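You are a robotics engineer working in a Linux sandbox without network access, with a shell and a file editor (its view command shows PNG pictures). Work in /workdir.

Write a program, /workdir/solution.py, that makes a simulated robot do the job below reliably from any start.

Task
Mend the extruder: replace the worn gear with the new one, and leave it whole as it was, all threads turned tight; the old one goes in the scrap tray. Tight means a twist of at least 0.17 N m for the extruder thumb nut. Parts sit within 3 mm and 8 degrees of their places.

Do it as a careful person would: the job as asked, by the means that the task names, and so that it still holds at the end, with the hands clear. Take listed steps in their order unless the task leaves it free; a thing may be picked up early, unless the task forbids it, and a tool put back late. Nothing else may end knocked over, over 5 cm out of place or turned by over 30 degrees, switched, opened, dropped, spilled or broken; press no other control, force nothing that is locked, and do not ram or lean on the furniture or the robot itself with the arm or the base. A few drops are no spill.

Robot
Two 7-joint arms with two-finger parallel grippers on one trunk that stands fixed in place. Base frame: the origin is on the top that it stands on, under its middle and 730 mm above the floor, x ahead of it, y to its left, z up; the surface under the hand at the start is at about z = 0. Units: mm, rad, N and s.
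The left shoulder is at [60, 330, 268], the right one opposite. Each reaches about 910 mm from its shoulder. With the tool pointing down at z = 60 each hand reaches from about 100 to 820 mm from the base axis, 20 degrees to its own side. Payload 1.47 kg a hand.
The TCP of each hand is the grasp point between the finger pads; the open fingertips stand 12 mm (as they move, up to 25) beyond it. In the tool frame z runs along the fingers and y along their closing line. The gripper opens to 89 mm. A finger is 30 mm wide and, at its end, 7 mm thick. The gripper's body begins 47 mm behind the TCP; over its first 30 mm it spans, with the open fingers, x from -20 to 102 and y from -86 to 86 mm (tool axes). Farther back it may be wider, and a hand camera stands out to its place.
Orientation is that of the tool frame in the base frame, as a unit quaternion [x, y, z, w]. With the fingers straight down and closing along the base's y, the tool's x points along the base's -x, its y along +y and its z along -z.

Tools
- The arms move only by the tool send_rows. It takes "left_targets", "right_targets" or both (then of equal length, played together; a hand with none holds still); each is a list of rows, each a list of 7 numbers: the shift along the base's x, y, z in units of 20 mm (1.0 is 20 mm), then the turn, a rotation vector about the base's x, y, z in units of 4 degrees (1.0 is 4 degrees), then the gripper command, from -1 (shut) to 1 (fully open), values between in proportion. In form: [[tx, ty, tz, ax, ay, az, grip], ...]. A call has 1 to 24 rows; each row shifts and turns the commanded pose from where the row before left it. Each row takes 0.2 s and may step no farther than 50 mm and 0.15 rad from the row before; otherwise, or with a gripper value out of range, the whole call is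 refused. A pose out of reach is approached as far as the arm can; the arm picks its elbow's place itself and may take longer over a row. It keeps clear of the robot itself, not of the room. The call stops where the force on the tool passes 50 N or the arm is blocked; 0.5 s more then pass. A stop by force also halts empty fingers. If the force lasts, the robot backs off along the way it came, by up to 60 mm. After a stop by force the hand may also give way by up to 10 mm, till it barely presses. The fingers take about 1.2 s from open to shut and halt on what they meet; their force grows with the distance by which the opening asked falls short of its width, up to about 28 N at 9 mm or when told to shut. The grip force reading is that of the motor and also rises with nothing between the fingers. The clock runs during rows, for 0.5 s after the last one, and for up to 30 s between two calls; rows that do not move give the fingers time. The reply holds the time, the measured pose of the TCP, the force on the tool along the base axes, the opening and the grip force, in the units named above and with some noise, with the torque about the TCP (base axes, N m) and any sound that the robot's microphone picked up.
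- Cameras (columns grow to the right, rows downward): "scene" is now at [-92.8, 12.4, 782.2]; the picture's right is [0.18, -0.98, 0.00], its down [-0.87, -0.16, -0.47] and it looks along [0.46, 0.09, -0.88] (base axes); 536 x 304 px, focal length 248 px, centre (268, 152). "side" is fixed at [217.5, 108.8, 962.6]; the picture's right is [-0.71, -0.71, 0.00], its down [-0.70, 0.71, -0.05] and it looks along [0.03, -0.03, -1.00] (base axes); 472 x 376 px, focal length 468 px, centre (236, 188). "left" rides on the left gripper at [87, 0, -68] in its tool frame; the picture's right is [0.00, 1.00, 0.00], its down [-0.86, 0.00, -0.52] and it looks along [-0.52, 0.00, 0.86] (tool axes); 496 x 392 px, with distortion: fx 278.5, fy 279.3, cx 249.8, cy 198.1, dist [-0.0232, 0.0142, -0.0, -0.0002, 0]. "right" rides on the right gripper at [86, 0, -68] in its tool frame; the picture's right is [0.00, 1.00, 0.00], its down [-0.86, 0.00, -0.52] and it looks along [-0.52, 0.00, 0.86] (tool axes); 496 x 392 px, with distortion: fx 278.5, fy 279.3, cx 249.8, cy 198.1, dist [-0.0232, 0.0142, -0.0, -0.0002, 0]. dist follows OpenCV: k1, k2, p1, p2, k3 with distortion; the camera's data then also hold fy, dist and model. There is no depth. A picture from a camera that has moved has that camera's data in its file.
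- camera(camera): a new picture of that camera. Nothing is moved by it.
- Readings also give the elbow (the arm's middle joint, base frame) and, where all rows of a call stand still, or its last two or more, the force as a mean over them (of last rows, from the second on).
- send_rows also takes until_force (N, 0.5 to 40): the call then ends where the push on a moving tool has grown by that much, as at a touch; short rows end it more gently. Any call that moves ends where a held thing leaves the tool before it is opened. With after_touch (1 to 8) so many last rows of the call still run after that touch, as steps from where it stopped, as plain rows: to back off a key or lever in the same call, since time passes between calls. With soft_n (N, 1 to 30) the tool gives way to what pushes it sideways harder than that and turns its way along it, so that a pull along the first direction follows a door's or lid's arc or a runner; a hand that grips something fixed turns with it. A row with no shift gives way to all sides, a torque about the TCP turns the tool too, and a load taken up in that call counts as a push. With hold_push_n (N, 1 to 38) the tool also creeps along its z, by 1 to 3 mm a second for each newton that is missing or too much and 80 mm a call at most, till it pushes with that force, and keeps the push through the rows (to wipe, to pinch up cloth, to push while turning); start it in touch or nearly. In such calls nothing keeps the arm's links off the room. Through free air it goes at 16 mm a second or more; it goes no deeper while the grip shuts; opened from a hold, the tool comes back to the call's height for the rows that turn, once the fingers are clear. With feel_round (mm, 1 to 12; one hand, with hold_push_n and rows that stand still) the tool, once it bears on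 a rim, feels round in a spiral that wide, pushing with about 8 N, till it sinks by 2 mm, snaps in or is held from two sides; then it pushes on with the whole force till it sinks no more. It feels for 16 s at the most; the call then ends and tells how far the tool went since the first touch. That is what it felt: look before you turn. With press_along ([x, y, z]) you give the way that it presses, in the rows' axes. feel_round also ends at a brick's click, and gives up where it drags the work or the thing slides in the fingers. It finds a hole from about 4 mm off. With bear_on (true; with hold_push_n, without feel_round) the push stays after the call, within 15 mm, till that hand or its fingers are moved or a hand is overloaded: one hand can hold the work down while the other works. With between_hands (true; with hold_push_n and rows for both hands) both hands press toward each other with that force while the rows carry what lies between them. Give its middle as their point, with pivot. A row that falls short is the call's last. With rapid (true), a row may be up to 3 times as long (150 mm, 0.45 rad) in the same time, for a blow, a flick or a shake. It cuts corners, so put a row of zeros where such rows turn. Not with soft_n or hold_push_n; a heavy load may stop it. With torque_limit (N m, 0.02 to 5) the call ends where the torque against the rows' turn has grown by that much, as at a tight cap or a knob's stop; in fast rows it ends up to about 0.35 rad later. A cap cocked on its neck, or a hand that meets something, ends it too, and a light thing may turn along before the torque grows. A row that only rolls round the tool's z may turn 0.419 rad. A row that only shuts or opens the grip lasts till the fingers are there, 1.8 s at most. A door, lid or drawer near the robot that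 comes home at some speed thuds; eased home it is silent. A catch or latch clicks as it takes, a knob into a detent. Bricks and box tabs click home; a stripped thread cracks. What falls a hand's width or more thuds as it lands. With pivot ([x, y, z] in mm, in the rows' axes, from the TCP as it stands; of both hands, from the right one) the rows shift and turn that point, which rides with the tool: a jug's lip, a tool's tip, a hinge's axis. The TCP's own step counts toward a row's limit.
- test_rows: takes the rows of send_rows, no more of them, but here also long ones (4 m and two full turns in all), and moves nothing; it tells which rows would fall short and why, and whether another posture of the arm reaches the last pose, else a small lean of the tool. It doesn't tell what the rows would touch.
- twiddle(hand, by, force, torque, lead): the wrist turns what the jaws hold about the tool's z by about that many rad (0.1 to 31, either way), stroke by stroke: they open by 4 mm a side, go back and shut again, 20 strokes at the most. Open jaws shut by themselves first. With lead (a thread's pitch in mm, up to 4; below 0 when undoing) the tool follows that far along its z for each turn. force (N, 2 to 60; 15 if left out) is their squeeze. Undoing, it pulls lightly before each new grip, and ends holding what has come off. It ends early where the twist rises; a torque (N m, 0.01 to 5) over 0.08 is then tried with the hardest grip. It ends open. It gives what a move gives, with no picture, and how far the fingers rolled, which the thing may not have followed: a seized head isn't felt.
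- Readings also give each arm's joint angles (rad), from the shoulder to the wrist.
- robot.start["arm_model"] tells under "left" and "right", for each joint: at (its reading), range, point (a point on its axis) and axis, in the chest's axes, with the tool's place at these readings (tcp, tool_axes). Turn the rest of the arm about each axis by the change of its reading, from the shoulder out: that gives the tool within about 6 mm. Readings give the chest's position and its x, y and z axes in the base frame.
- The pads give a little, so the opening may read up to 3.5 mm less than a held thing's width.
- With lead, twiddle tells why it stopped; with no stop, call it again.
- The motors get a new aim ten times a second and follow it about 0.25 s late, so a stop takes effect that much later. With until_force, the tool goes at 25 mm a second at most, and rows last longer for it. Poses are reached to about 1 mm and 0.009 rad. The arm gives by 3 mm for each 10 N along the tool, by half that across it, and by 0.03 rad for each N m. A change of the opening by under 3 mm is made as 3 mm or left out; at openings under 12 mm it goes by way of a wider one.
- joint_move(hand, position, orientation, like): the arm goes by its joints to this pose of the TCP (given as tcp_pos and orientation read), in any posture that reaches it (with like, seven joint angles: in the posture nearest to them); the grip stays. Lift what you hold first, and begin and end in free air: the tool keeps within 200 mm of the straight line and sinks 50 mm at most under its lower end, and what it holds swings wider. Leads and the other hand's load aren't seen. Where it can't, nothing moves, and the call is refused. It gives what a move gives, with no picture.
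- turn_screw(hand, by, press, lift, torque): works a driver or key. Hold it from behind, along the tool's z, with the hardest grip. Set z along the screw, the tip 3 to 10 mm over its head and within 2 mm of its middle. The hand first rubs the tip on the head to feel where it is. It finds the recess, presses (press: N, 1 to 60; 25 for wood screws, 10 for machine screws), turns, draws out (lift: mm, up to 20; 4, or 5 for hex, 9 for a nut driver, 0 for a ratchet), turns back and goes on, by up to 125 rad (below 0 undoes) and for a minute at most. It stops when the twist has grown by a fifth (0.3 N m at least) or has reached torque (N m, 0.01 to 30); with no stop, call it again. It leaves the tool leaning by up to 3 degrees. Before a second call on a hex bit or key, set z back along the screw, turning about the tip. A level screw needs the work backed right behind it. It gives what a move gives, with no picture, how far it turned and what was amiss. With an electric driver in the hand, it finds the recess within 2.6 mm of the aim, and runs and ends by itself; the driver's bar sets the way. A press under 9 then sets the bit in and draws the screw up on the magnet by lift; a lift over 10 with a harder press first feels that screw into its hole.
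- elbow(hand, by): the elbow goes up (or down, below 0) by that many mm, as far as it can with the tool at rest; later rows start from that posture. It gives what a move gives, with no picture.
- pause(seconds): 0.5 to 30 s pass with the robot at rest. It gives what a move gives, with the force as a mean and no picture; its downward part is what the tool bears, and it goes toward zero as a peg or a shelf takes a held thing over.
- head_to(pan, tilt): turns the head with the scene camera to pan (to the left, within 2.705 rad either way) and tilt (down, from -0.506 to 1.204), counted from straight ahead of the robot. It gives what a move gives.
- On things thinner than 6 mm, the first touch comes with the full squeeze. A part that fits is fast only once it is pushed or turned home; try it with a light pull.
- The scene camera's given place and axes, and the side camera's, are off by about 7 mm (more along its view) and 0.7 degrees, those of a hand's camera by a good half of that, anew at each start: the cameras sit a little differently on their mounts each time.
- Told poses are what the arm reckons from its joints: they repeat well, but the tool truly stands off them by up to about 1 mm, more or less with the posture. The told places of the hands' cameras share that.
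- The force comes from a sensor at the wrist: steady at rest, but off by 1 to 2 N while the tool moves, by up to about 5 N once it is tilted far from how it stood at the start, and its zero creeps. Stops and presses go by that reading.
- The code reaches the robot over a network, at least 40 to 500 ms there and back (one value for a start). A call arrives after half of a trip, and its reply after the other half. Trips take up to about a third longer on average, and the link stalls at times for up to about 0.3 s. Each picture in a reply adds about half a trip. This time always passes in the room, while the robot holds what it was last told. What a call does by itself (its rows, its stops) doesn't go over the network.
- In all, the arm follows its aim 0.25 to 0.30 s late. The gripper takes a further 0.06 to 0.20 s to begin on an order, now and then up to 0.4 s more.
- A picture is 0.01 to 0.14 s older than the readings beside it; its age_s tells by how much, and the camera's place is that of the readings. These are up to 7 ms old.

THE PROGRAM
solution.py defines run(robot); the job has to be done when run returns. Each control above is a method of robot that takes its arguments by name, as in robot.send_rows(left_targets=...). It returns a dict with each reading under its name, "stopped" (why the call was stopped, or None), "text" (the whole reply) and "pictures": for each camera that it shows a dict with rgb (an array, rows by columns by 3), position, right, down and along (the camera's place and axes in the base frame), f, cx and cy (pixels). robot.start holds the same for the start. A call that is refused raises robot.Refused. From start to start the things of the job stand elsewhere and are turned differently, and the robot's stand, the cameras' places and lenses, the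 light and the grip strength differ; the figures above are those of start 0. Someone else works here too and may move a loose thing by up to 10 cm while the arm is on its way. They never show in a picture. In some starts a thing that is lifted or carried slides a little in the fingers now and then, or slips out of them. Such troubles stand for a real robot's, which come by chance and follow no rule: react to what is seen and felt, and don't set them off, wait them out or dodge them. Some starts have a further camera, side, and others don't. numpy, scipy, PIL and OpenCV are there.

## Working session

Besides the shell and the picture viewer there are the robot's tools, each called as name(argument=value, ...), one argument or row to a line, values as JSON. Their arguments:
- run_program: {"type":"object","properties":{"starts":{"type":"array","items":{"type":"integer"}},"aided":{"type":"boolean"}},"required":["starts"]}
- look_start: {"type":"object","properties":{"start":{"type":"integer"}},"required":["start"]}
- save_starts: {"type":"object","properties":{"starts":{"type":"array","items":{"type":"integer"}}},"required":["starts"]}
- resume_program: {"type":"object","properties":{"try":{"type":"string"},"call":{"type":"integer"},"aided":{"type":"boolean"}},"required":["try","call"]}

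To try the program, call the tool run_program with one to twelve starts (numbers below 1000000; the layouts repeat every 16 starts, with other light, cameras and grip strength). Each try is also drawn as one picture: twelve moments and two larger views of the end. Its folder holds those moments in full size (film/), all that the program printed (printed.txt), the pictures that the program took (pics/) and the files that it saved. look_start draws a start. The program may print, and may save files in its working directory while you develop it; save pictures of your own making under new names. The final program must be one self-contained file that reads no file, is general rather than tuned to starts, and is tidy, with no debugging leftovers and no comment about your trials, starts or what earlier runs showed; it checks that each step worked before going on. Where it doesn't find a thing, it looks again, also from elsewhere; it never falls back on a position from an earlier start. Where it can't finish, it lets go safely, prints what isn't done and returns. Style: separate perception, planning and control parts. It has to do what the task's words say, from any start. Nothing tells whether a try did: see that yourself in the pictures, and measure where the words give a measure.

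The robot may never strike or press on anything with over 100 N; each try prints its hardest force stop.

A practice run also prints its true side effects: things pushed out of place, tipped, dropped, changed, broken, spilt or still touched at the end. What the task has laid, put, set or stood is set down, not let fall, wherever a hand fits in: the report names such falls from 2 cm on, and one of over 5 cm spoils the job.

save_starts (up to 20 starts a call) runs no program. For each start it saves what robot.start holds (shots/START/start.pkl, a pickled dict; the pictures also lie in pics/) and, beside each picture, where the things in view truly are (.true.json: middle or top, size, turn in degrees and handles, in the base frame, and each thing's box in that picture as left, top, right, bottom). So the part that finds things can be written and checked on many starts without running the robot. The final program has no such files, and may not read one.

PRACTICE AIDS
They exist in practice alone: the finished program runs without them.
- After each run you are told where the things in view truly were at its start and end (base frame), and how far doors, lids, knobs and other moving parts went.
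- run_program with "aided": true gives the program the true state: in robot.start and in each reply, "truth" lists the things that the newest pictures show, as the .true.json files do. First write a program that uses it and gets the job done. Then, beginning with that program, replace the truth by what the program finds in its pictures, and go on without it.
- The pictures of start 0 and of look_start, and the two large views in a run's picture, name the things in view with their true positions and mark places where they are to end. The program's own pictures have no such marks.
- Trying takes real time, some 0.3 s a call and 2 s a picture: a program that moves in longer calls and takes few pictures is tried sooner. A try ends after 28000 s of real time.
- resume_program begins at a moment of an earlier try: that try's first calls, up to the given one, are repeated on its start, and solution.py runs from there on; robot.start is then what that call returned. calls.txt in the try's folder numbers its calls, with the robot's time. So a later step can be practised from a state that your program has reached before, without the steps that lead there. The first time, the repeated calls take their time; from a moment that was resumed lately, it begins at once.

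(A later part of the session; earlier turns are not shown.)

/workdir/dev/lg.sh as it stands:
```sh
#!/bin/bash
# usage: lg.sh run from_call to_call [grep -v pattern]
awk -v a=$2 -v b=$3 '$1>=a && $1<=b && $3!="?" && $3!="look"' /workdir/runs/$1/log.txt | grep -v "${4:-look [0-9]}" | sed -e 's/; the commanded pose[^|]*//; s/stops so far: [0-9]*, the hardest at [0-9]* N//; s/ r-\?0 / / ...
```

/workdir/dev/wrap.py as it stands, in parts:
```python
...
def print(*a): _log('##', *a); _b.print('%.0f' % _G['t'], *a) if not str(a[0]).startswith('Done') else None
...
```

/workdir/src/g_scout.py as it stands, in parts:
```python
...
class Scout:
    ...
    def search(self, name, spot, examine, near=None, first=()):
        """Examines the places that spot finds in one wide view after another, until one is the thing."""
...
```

View /workdir/m.png

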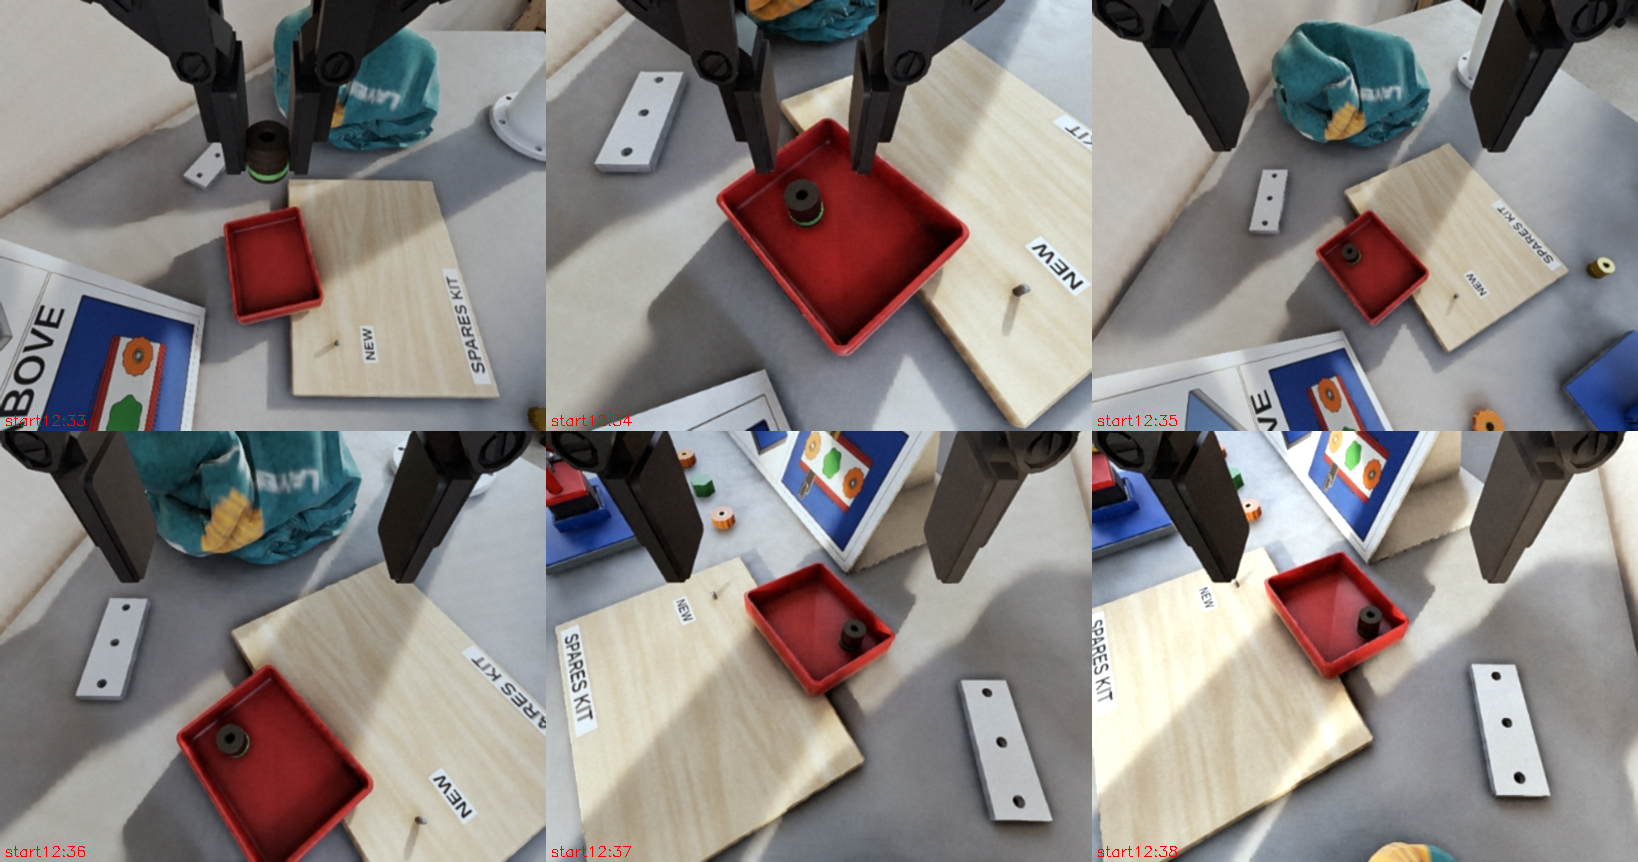

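```bash
cd /workdir; for s in 0 2 6 12; do echo "== $s"; awk '/\* tighten/{f=1;printf "tighten %s rise %s:",$1,$9;next} f&&/> r/{for(i=1;i<=NF;i++) if($i~/^T-?[0-9]/) printf " %s",substr($i,2); if($0~/w3[0-9]/){f=0;print ""}} /rise [a-z]/{print $1,$3,$4,$5,$6,$7,$8}' runs/010_start$s/log.txt; done; W=170 dev/lg.sh 010_start6 396 402;  W=170 dev/lg.sh 010_start2 570 618
```

```text
== 0
309 rise new gear -0.7 0.82/40 TRUE
332 rise cover -0.7 1.00/109 TRUE [268.
tighten 384 rise rise: 0.12 0.02 0.16 0.16 0.17 0.04 0.07 0.21 0.11 0.24 0.01
397 rise thumb nut 1 -0.1 1.00/84
tighten 455 rise rise: 0.08 0.12 0.21 0.21 0.19 0.25 0.02
464 rise thumb nut 2 0.1 1.00/84
516 rise spinner -0.0 1.00/66 TRUE [268.
== 2
368 rise new gear -0.7 0.88/40 TRUE
391 rise cover -0.9 1.00/108 TRUE [275.
tighten 443 rise rise: 0.07 0.12 0.16 0.18 0.08 0.21 0.18 0.23 0.20 0.18 0.09 0.13 0.14 0.12 0.07 0.14 0.18 0.16 0.19 0.22 0.25 -0.01
467 rise thumb nut 1 -0.0 1.00/84
tighten 525 rise rise: 0.15 -0.01 0.15 0.16 0.20 0.13 0.17 0.23 0.23 0.11 0.16 0.17 0.15 0.07 0.11 0.12 0.10 0.08 0.19 0.19 0.18 0.21 0.22 0.23 0.28 0.00
553 rise thumb nut 2 -0.2 1.00/84
604 rise spinner -0.3 1.00/66 TRUE [275.
== 6
296 rise new gear -0.3 0.90/40 TRUE
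321 rise cover -0.1 1.00/108 TRUE [152.
tighten 380 rise rise: 0.06 0.13 0.13 0.13 0.04 0.13 0.14 0.12 0.20 0.10 0.23 0.25 -0.01
395 rise thumb nut 1 0.0 1.00/84
tighten 464 rise rise: 0.17 0.19 0.15 0.19 0.22 0.18 0.26 -0.01
474 rise thumb nut 2 0.0 1.00/84
520 rise spinner -0.2 1.00/66 TRUE [152.
== 12
640 rise new gear -0.3 0.82/40 TRUE
665 rise cover -0.6 1.00/108 TRUE [279.
tighten 723 rise rise: 0.11 0.10 0.13 0.17 0.10 0.14 0.15 0.23 0.19 0.22 0.25 -0.02
737 rise thumb nut 1 -0.6 1.00/84
tighten 796 rise rise: -0.04 0.08 0.13 0.12 0.15 0.16 0.16 0.20 0.07 0.13 0.23 0.24 -0.02
811 rise thumb nut 2 -0.5 0.99/84
834 rise spinner -0.5 1.00/66 TRUE [278.
 396 569.7 > r 1 [0 0 0] = [162.2 14.7 149.9] y-95 l0.2 q-22 F [0.3 -1.1 0.1] T-0.01 w36.3 
 398 572.0 > r 5 [157.9 24.4 0 ] r4 = [321 39.1 150.2] y-91 l0.2 q-33 F [0.3 -1.1 0.2] T-0.01 w36.3 
 398 572.0 travel r [320.5 39.3 29.5] y-91 l0 cost 0 of 120
 399 572.0 loose nut 2 True 1.00/108 [320.5 39.4 6.5] y103.6 t0.0 TRUE [321 39 7] y45 t0
 400 574.1 > r 5 [-0.5 0.3 -92.7] = [319.3 39.6 56.8] y-91 l0.2 q-27 F [0.2 -1.1 0.3] T0.00 w36.3 
 401 574.1 loose nut 2 False 0.00/108 [320.5 39.4 6.5] y103.6 t0.0 TRUE [376 84 7] y47 t0
 401 574.1 ## Setback: the nut 2 was not where it had been.
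 402 576.8 > r 8 [0 0 92.7] = [319.5 39.3 150.7] y-91 l0.3 q-33 F [0.2 -0.9 0.1] T-0.01 w36.3 
 570 802.5 ext True 0.99/177 [273.4 125.3 0 ] y-93.0 t0.2 TRUE [275 126 50] y-93 t0
 570 802.5 outline spinner 0.86/44 [0.9 -0.9 -21 ] y0.1 t2.2 change [0.2 0.2 -0.9] y-0.7 t1.1 TRUE [275 125 116] y-93 t0
 571 804.0 > r 3 [0 0.2 -5 ] = [274.9 125.2 131.2] y87 l0.2 q158 F [-1 -0.3 -0.4] T0.00 w24.7 
 572 806.0 > r 7 [-0.3 0.4 -15 ] {'until': 4.0} = [274.8 125.6 119.3] y87 l0.2 q158 F [-0.3 -0.1 0.3] T0.01 w24.7 | stop 7: touch;
 572 806.0 height -0.2 off [0.2 -0 ]
 572 806.0 * snap_on spinner seated rise 1.50 TRUE [275 126 99] y-93 t0
 573 808.7 > r 10 [-0.1 0.1 -14 ] {'until': 28.0} = [275.1 127.2 116.7] y87 l0.2 q158 F [-5.5 -8.5 21.1] T0.01 w24.7 
 573 808.7 height -2.6 off [0.4 1.5]
 574 809.5 > r 1 [0 0 0.9] = [275.1 127.2 116.7] y87 l0.3 q158 F [-5.6 -8.6 20.6] T0.01 w24.7 
 575 810.4 > r 1 [0 0 2.5] = [275.1 127.2 116.7] y87 l0.2 q158 F [-4.1 -6.1 15 ] T0.00 w24.7 
 576 811.2 > r 1 [0 0 2.5] = [275.1 127.3 116.8] y87 l0.2 q158 F [-3.1 -3.8 11 ] T0.00 w24.7 
 577 812.0 > r 1 [0 0 2.5] = [275.1 127.2 116.9] y87 l0.2 q158 F [-1.9 -1 5.5] T0.00 w24.7 
 578 812.8 > r 1 [0 0 2.5] = [275.1 126.7 116.9] y87 l0.3 q158 F [-0.6 0.6 2.2] T0.00 w24.7 
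 579 813.7 > r 1 [0 0 1.7] = [274.7 126.3 117.4] y87 l0.2 q158 F [0.2 3.5 -1.9] T0.00 w24.7 
 580 814.5 > r 1 [0 0 0.6] = [274.7 126.3 117.4] y87 l0.2 q158 F [0 3.5 -1.8] T0.01 w24.7 
 581 815.4 > r 1 [0 0 0.7] = [274.6 126.5 118.6] y87 l0.2 q158 F [0.3 3.9 -2 ] T0.01 w24.7 
 582 816.2 > r 1 [0 0 0.6] = [274.6 126.5 118.7] y87 l0.2 q158 F [0.2 3.7 -1.9] T0.01 w24.7 
 583 817.0 > r 1 [0 0 0.6] = [274.5 126.5 119.8] y87 l0.2 q158 F [0.3 4.5 -2.6] T0.01 w24.7 
 584 818.2 > r 2 [0.2 -0.8 -4.1] {'until': 4.0} = [274.6 126.6 118.1] y87 l0.2 q158 F [-0.7 1.6 -1.4] T0.00 w24.7 | stop 2: touch;
 584 818.2 height -1.2 off [-0.1 0.9]
 585 819.5 > r 1 [0 0 0] = [274.4 125.7 119 ] y87 l0.2 q158 F [-0.6 0 -0.6] T0.00 w37.2 
 586 820.8 > r 3 [0 0 31.7] = [274.5 125.8 150.5] y87 l0.2 q158 F [-0.9 0.1 -0.8] T0.00 w37.2 
 587 822.2 > r 1 [0 0 0] = [274.6 125.9 150.5] y87 l0.2 q158 F [-0.9 0.1 -0.6] T0.00 w0.0 
 588 823.2 > r 2 [0 0.3 -12.4] = [274.7 125.7 138.2] y87 l0.2 q158 F [-0.7 -0.1 -0.7] T0.00 w0.0 
 589 828.7 > r 24 [0 0 -28] {'until': 40.0} = [275.5 126.3 128.4] y87 l0.1 q158 F [-7 -17 33.2] T0.05 w0.0 heard: snap | 
 589 828.7 height -3.2 off [0.8 0.6]
 590 830.6 > r 1 [0 0 0] = [275.2 126.3 129.5] y87 l0.3 q158 F [-2.2 0.3 1.9] T0.00 w11.8 
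 591 832.1 > r 4 [0 0 40.4] = [274.6 125.3 150.6] y87 l0.2 q158 F [-1 -0.4 0.2] T0.00 w12.2 
 591 832.1 * grasp spinner seated rise 1.50 TRUE [275 126 98] y-97 t0
 592 833.3 > r 1 [0 0 0] = [274.6 125.2 150.7] y87 l0.2 q158 F [-0.9 -0.3 -0.3] T0.00 w36.9 
 594 836.1 > r 9 [-1 -0.3 0 ] r180 = [273.8 125.5 151 ] y-93 l0.2 q-19 F [-0.3 -0.3 -0.4] T0.00 w36.9 
 594 836.1 travel r [273.6 125.4 119.5] y-93 l0 cost 0 of 2
 595 836.1 ext True 0.99/198 [273.1 124.9 0 ] y-92.9 t0.2 TRUE [275 126 50] y-93 t0
 596 837.2 > r 1 [-0.4 -0.5 -5.2] = [273 125.1 145.8] y-93 l0.2 q-18 F [-0.3 -0.3 -0.1] T-0.01 w36.9 
 597 837.2 ext True 0.99/187 [273 124.9 0 ] y-92.8 t0.2 TRUE [275 126 50] y-93 t0
 598 838.6 > r 3 [0.3 -0.1 -5 ] = [273.8 125.3 140.5] y-93 l0.1 q-18 F [-0.5 -0.3 0.2] T0.01 w36.9 
 599 840.6 > r 7 [-0.5 -0.3 -16.3] {'until': 4.0} = [273.2 124.8 124.1] y-93 l0.3 q-17 F [-0.6 -0.4 -0.2] T-0.01 w36.9 
 599 840.6 height 0.6 off [-0.1 -0.2]
 600 841.7 > r 2 [0.1 0.2 -4 ] {'until': 4.0} = [273 124.6 120.2] y-93 l0.3 q-17 F [-1 0 -0.2] T0.00 w36.9 
 600 841.7 height 0.7 off [-0.3 -0.4]
 601 843.3 > r 1 [0 0 0] = [274.3 124.7 120.3] y-93 l0.2 q-17 F [1.6 0.3 -0.3] T-0.02 w24.7 
 602 844.5 > r 1 [0 0 0] = [273.1 124.5 120.1] y-93 l0.2 q-17 F [-0.7 -0.1 -0.2] T0.00 w36.9 
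 603 845.8 > r 3 [0 0 30.5] = [273.3 124.3 150.8] y-93 l0.4 q-18 F [-0.7 0 -0.4] T-0.01 w36.9 
 604 845.8 ext True 0.98/198 [273 124.9 0 ] y-92.9 t0.2 TRUE [275 126 50] y-93 t0
 604 845.8 rise spinner -0.3 1.00/66 TRUE [275 126 98] y-97 t0
 604 845.8 ## Done: fit the spinner.
 606 848.2 > r 7 [29.7 -242.2 20 ] r3 = [303.2 -117.9 170.1] y-90 l0.1 q-51 F [-0.7 0 -0.6] T-0.02 w36.9 
 606 848.2 travel r [302.9 -117.5 170 ] y-90 l0 cost 0 of 36
 607 848.2 tray True 0.76/176 [305.7 -120.3 16.2] y15.1 t0.8 TRUE [307 -117 20] y-165 t0
 607 848.2 loose worn gear False 0.60/52 [319.5 -118.5 19.2] y-149.5 t0.0 TRUE [322 -117 23] y-150 t0
 608 850.3 > r 1 [0 0 0] = [302.7 -117.3 170.5] y-90 l0.2 q-51 F [-0.4 -0.2 -0.4] T-0.01 w88.9 
 610 851.7 > r 3 [16.6 43 90 ] = [318.9 -74.2 260.1] y-90 l0.0 q-48 F [-0.2 -0.2 -0.2] T-0.01 w88.9 
 610 851.7 travel r [319.5 -74.5 260 ] y-90 l0 cost 40 of 36
 611 851.7 sightings worn gear [[258, -106], [658, -232], [230, -304], [336, -86]]
 613 854.2 > r 6 [16.5 -11.5 -110 ] r60 = [336.3 -85.9 150.5] y-30 l0.1 q-109 F [-0.2 0.3 -0.1] T0.00 w88.9 
 613 854.2 travel r [336 -86 150] y-30 l0 cost 0 of 36
 616 857.0 > r 9 [0 0 0] r-210 = [336 -85.7 150.9] y-240 l0.2 q95 F [-0.4 0.1 -0.3] T0.00 w88.9 
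 616 857.0 travel r [336 -86 150] y-240 l0 cost 12 of 36
 617 857.0 sightings worn gear [[318, -118], [258, -96], [330, -74], [306, -80]]
 617 857.0 sightings worn gear [[322, -122], [358, -140], [340, -84], [354, -118]]
 617 857.0 identify worn gear [336 -86 12] True [320.4 -119.3 20.8] y135.0 t90.0 TRUE [322 -117 23] y-150 t0
 617 857.0 ## Done: see that the worn gear is still in the tray.
 618 858.7 > r 3 [0 0 110] = [335.9 -85.9 261.1] y-240 l0.1 q94 F [-1 -0.2 -0.3] T-0.01 w88.9 
 618 858.7 ## The extruder is mended.
```

```bash
cd /workdir; awk '$1>=438 && $1<=465 && $3==">"' runs/010_start2/log.txt | sed -e 's/  */ /g; s/\[ /[/g; s/\. / /g' | cut -c1-135; grep -n "^ *44[4-6] \|^ *46[0-4] " runs/010_start2/calls.txt | cut -c1-200 | head -3
```

```text
 438 629.6 > r 13 [0 0 -0.8] r-306 {'torqu': 0.12} = [272.4 91.2 117.2] y-267 l0.2 q151 F [-0.7 2.9 -0.5] T0.01 w24.3 stops so far: 1, 
 439 630.9 > r 1 [0 0 0.] r0 = [272.4 90.1 117.1] y-267 l0.2 q151 F [0 -0.2 -0.3] T-0.01 w34.6 stops so far: 1, the hardest at 55 N
 440 634.1 > r 13 [0 0 0.] r306 = [272.8 89.9 117.3] y39 l0.2 q-151 F [-0.3 0 -0.5] T0.01 w34.6 stops so far: 1, the hardest at 55 N
 441 635.6 > r 1 [0 0 0.] r0 = [271.9 91 117.3] y39 l0.2 q-150 F [-2.4 1.5 -0.6] T0.01 w24.3 stops so far: 1, the hardest at 55 N
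 442 637.2 > r 5 [0 0 -0.3] r-98 {'torqu': 0.12} = [272.2 91.7 116.9] y-59 l0.4 q-54 F [-0.3 3.7 -0.6] T0.01 w24.3 stops so far: 1, the
 443 641.6 > r 24 [0 0 -0.1] r-70 {'torqu': 0.12} = [272.5 91.5 116.8] y-107 l0.3 q-7 F [-1.8 0.7 -0.1] T-0.04 w24.3 stops so far: 1, t
 444 642.5 > r 1 [0 0 0.] r-1 = [272.5 91.5 116.8] y-108 l0.3 q-6 F [-0.5 0 -0.2] T0.07 w24.3 stops so far: 1, the hardest at 55 N
 445 643.3 > r 1 [0 0 0.] r-1 = [272.5 91.5 116.8] y-109 l0.3 q-5 F [-0.5 0.2 -0.3] T0.12 w24.3 stops so far: 1, the hardest at 55 N
 446 644.2 > r 1 [0 0 0.] r-1 = [272.5 91.5 116.8] y-110 l0.3 q-4 F [0.5 -0.6 0.2] T0.16 w24.3 stops so far: 1, the hardest at 55 N
 447 645.0 > r 1 [0 0 0.] r-1 = [272.5 91.5 116.8] y-111 l0.3 q-3 F [0.6 -0.9 -0.2] T0.18 w24.3 stops so far: 1, the hardest at 55 N
 448 645.8 > r 1 [0 0 0.] r-1 = [272.5 91.5 116.8] y-112 l0.3 q-2 F [0.4 0 -0.5] T0.08 w24.3 stops so far: 1, the hardest at 55 N
 449 646.7 > r 1 [0 0 0.] r-1 = [272.5 91.5 116.8] y-113 l0.3 q-1 F [-0.9 0.1 0.1] T0.21 w24.3 stops so far: 1, the hardest at 55 N
 450 647.5 > r 1 [0 0 0.] r-1 = [272.5 91.5 116.8] y-114 l0.3 q-0 F [-1.1 -0.4 0.2] T0.18 w24.3 stops so far: 1, the hardest at 55 N
 451 648.3 > r 1 [0 0 0.] r-1 = [272.5 91.5 116.8] y-115 l0.3 q1 F [-0.4 -0.5 0.1] T0.23 w24.3 stops so far: 1, the hardest at 55 N
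 452 649.2 > r 1 [0 0 0.] r-1 = [272.6 91.6 116.8] y-116 l0.3 q2 F [0.2 0.2 -0.3] T0.20 w24.3 stops so far: 1, the hardest at 55 N
 453 650.0 > r 1 [0 0 0.] r-1 = [272.6 91.6 116.7] y-117 l0.3 q3 F [-0.5 -0.5 0.3] T0.18 w24.3 stops so far: 1, the hardest at 55 N
 454 650.9 > r 1 [0 0 0.] r-1 = [272.6 91.6 116.7] y-118 l0.4 q4 F [-0.6 0 -0.6] T0.09 w24.3 stops so far: 1, the hardest at 55 N
 455 651.7 > r 1 [0 0 0.] r-1 = [272.6 91.6 116.7] y-119 l0.4 q5 F [-1 0.1 -0.2] T0.13 w24.3 stops so far: 1, the hardest at 55 N
 456 652.5 > r 1 [0 0 0.] r-1 = [272.7 91.6 116.7] y-120 l0.4 q6 F [-0.2 0.4 -0.2] T0.14 w24.3 stops so far: 1, the hardest at 55 N
 457 653.4 > r 1 [0 0 0.] r-1 = [272.7 91.6 116.7] y-121 l0.5 q7 F [-0.6 0.2 -0.1] T0.12 w23.9 stops so far: 1, the hardest at 55 N
 458 654.2 > r 1 [0 0 0.] r-1 = [272.7 91.6 116.7] y-122 l0.5 q8 F [-0.6 0 0.2] T0.07 w23.9 stops so far: 1, the hardest at 55 N
 459 655.1 > r 1 [0 0 0.] r-1 = [272.7 91.6 116.7] y-123 l0.5 q9 F [-0.6 -0.7 -0.2] T0.14 w23.9 stops so far: 1, the hardest at 55 N
 460 655.9 > r 1 [0 0 0.] r-1 = [272.8 91.8 116.8] y-124 l0.3 q10 F [-0.5 -0.6 -0.1] T0.18 w23.9 stops so far: 1, the hardest at 55 N
 461 656.7 > r 1 [0 0 0.] r-1 = [272.8 91.9 116.8] y-125 l0.3 q10 F [-0.8 -0.9 0.1] T0.16 w23.9 stops so far: 1, the hardest at 55 N
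 462 657.6 > r 1 [0 0 0.] r-1 = [272.8 91.9 116.8] y-126 l0.3 q12 F [0.1 0 -0.8] T0.19 w23.9 stops so far: 1, the hardest at 55 N
 463 658.4 > r 1 [0 0 0.] r-1 = [272.8 91.9 116.8] y-127 l0.4 q13 F [-0.8 -1.1 -0.2] T0.22 w23.6 stops so far: 1, the hardest at 55 N
 464 659.2 > r 1 [0 0 0.] r-1 = [272.8 91.9 116.8] y-128 l0.4 q14 F [-0.5 -0.8 -0.3] T0.25 w23.6 stops so far: 1, the hardest at 55 N
 465 660.3 > r 1 [0 0 0.] r0 = [272.8 91.9 116.7] y-128 l0.4 q14 F [-0.8 -0.7 -0.4] T-0.01 w35.3 stops so far: 1, the hardest at 55 N
444:444 642.5 s send_rows
445:445 643.3 s send_rows
446:446 644.2 s send_rows
```

```bash
cd /workdir; cat > dev/t_nut.py <<'E'
import re,sys
for run in sys.argv[1:]:
    L=[' '.join(l.split()) for l in open(f'/workdir/runs/{run}/log.txt')]
    on=False
    for l in L:
        if '* screw_on' in l:
            on=True; y0=float(re.search(r' y(-?\d+) t',l).group(1)); tot=0; prev=None; ws=[]; h0=last; tight=None; T=[]
        m=re.search(r'> r (\d+) .* r(-?\d+) .*= .* y(-?\d+) l.* q(-?\d+) .* T(\S+) w([\d.]+)',l)
        if m:
            y,q,t,w=float(m.group(3)),float(m.group(4)),float(m.group(5)),float(m.group(6))
            if on and w<26:
                if abs(q-lastq)>0.5 or abs(y-last)>.5: d=-(q-lastq); d+=((y-last-d)+180)%360-180; tot+=d
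                if abs(float(m.group(2)))>20: ws.append(w)
                hy=y; T.append(t)
            last,lastq=y,q
        if on and '* tighten' in l and tight is None: tight=tot
        if on and ' rise thumb' in l:
            y1=float(re.search(r' y(-?\d+) t',l).group(1)); on=False
            print(run,'hand turned',tot,'in tighten',tot-tight,'nut lag mod360',(y1-y0-tot+180)%360-180,'rel start',(y0-h0)%30,'rel end',(y1-hy)%30,ws,max(T))
E
python3 dev/t_nut.py 010_start0 010_start2 010_start6 010_start12
```

```text
010_start0 hand turned -2170.0 in tighten -10.0 nut lag mod360 7.0 rel start 16.0 rel end 2.0 [23.7, 24.1, 24.4, 24.4, 24.4, 24.4, 24.4, 24.4, 24.4] 0.24
010_start0 hand turned -2169.0 in tighten -5.0 nut lag mod360 5.0 rel start 15.0 rel end 18.0 [23.7, 24.1, 24.4, 24.4, 23.7, 24.4, 24.4, 24.1, 24.1] 0.25
010_start2 hand turned -2180.0 in tighten -21.0 nut lag mod360 14.0 rel start 15.0 rel end 15.0 [23.6, 24.3, 24.3, 24.3, 23.9, 23.9, 24.3, 24.3, 24.3] 0.25
010_start2 hand turned -2187.0 in tighten -24.0 nut lag mod360 18.0 rel start 0.0 rel end 16.0 [24.3, 24.3, 23.6, 24.3, 24.3, 23.9, 23.9, 24.3, 24.3] 0.28
010_start6 hand turned -2172.0 in tighten -11.0 nut lag mod360 6.0 rel start 15.0 rel end 0.0 [23.5, 24.4, 24.4, 24.4, 24.4, 24.4, 24.4, 24.0, 24.0, 24.0, 24.4, 24.4, 24.4] 0.25
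010_start6 hand turned -2168.0 in tighten -6.0 nut lag mod360 1.0 rel start 0.0 rel end 19.0 [24.4, 24.0, 24.0, 24.4, 24.4, 24.0, 24.4, 24.4, 24.0] 0.26
010_start12 hand turned -2171.0 in tighten -10.0 nut lag mod360 4.0 rel start 15.0 rel end 2.0 [23.7, 23.7, 23.7, 24.4, 24.4, 24.4, 24.4, 24.4, 24.4, 23.7, 23.7, 24.4, 24.4, 24.4, 24.4] 0.25
010_start12 hand turned -2168.0 in tighten -11.0 nut lag mod360 2.0 rel start 0.0 rel end 0.0 [24.4, 24.1, 24.1, 24.1, 24.1, 24.4, 24.4, 24.4, 24.4, 24.1, 24.1, 24.4, 24.4, 24.4, 24.4] 0.24
```

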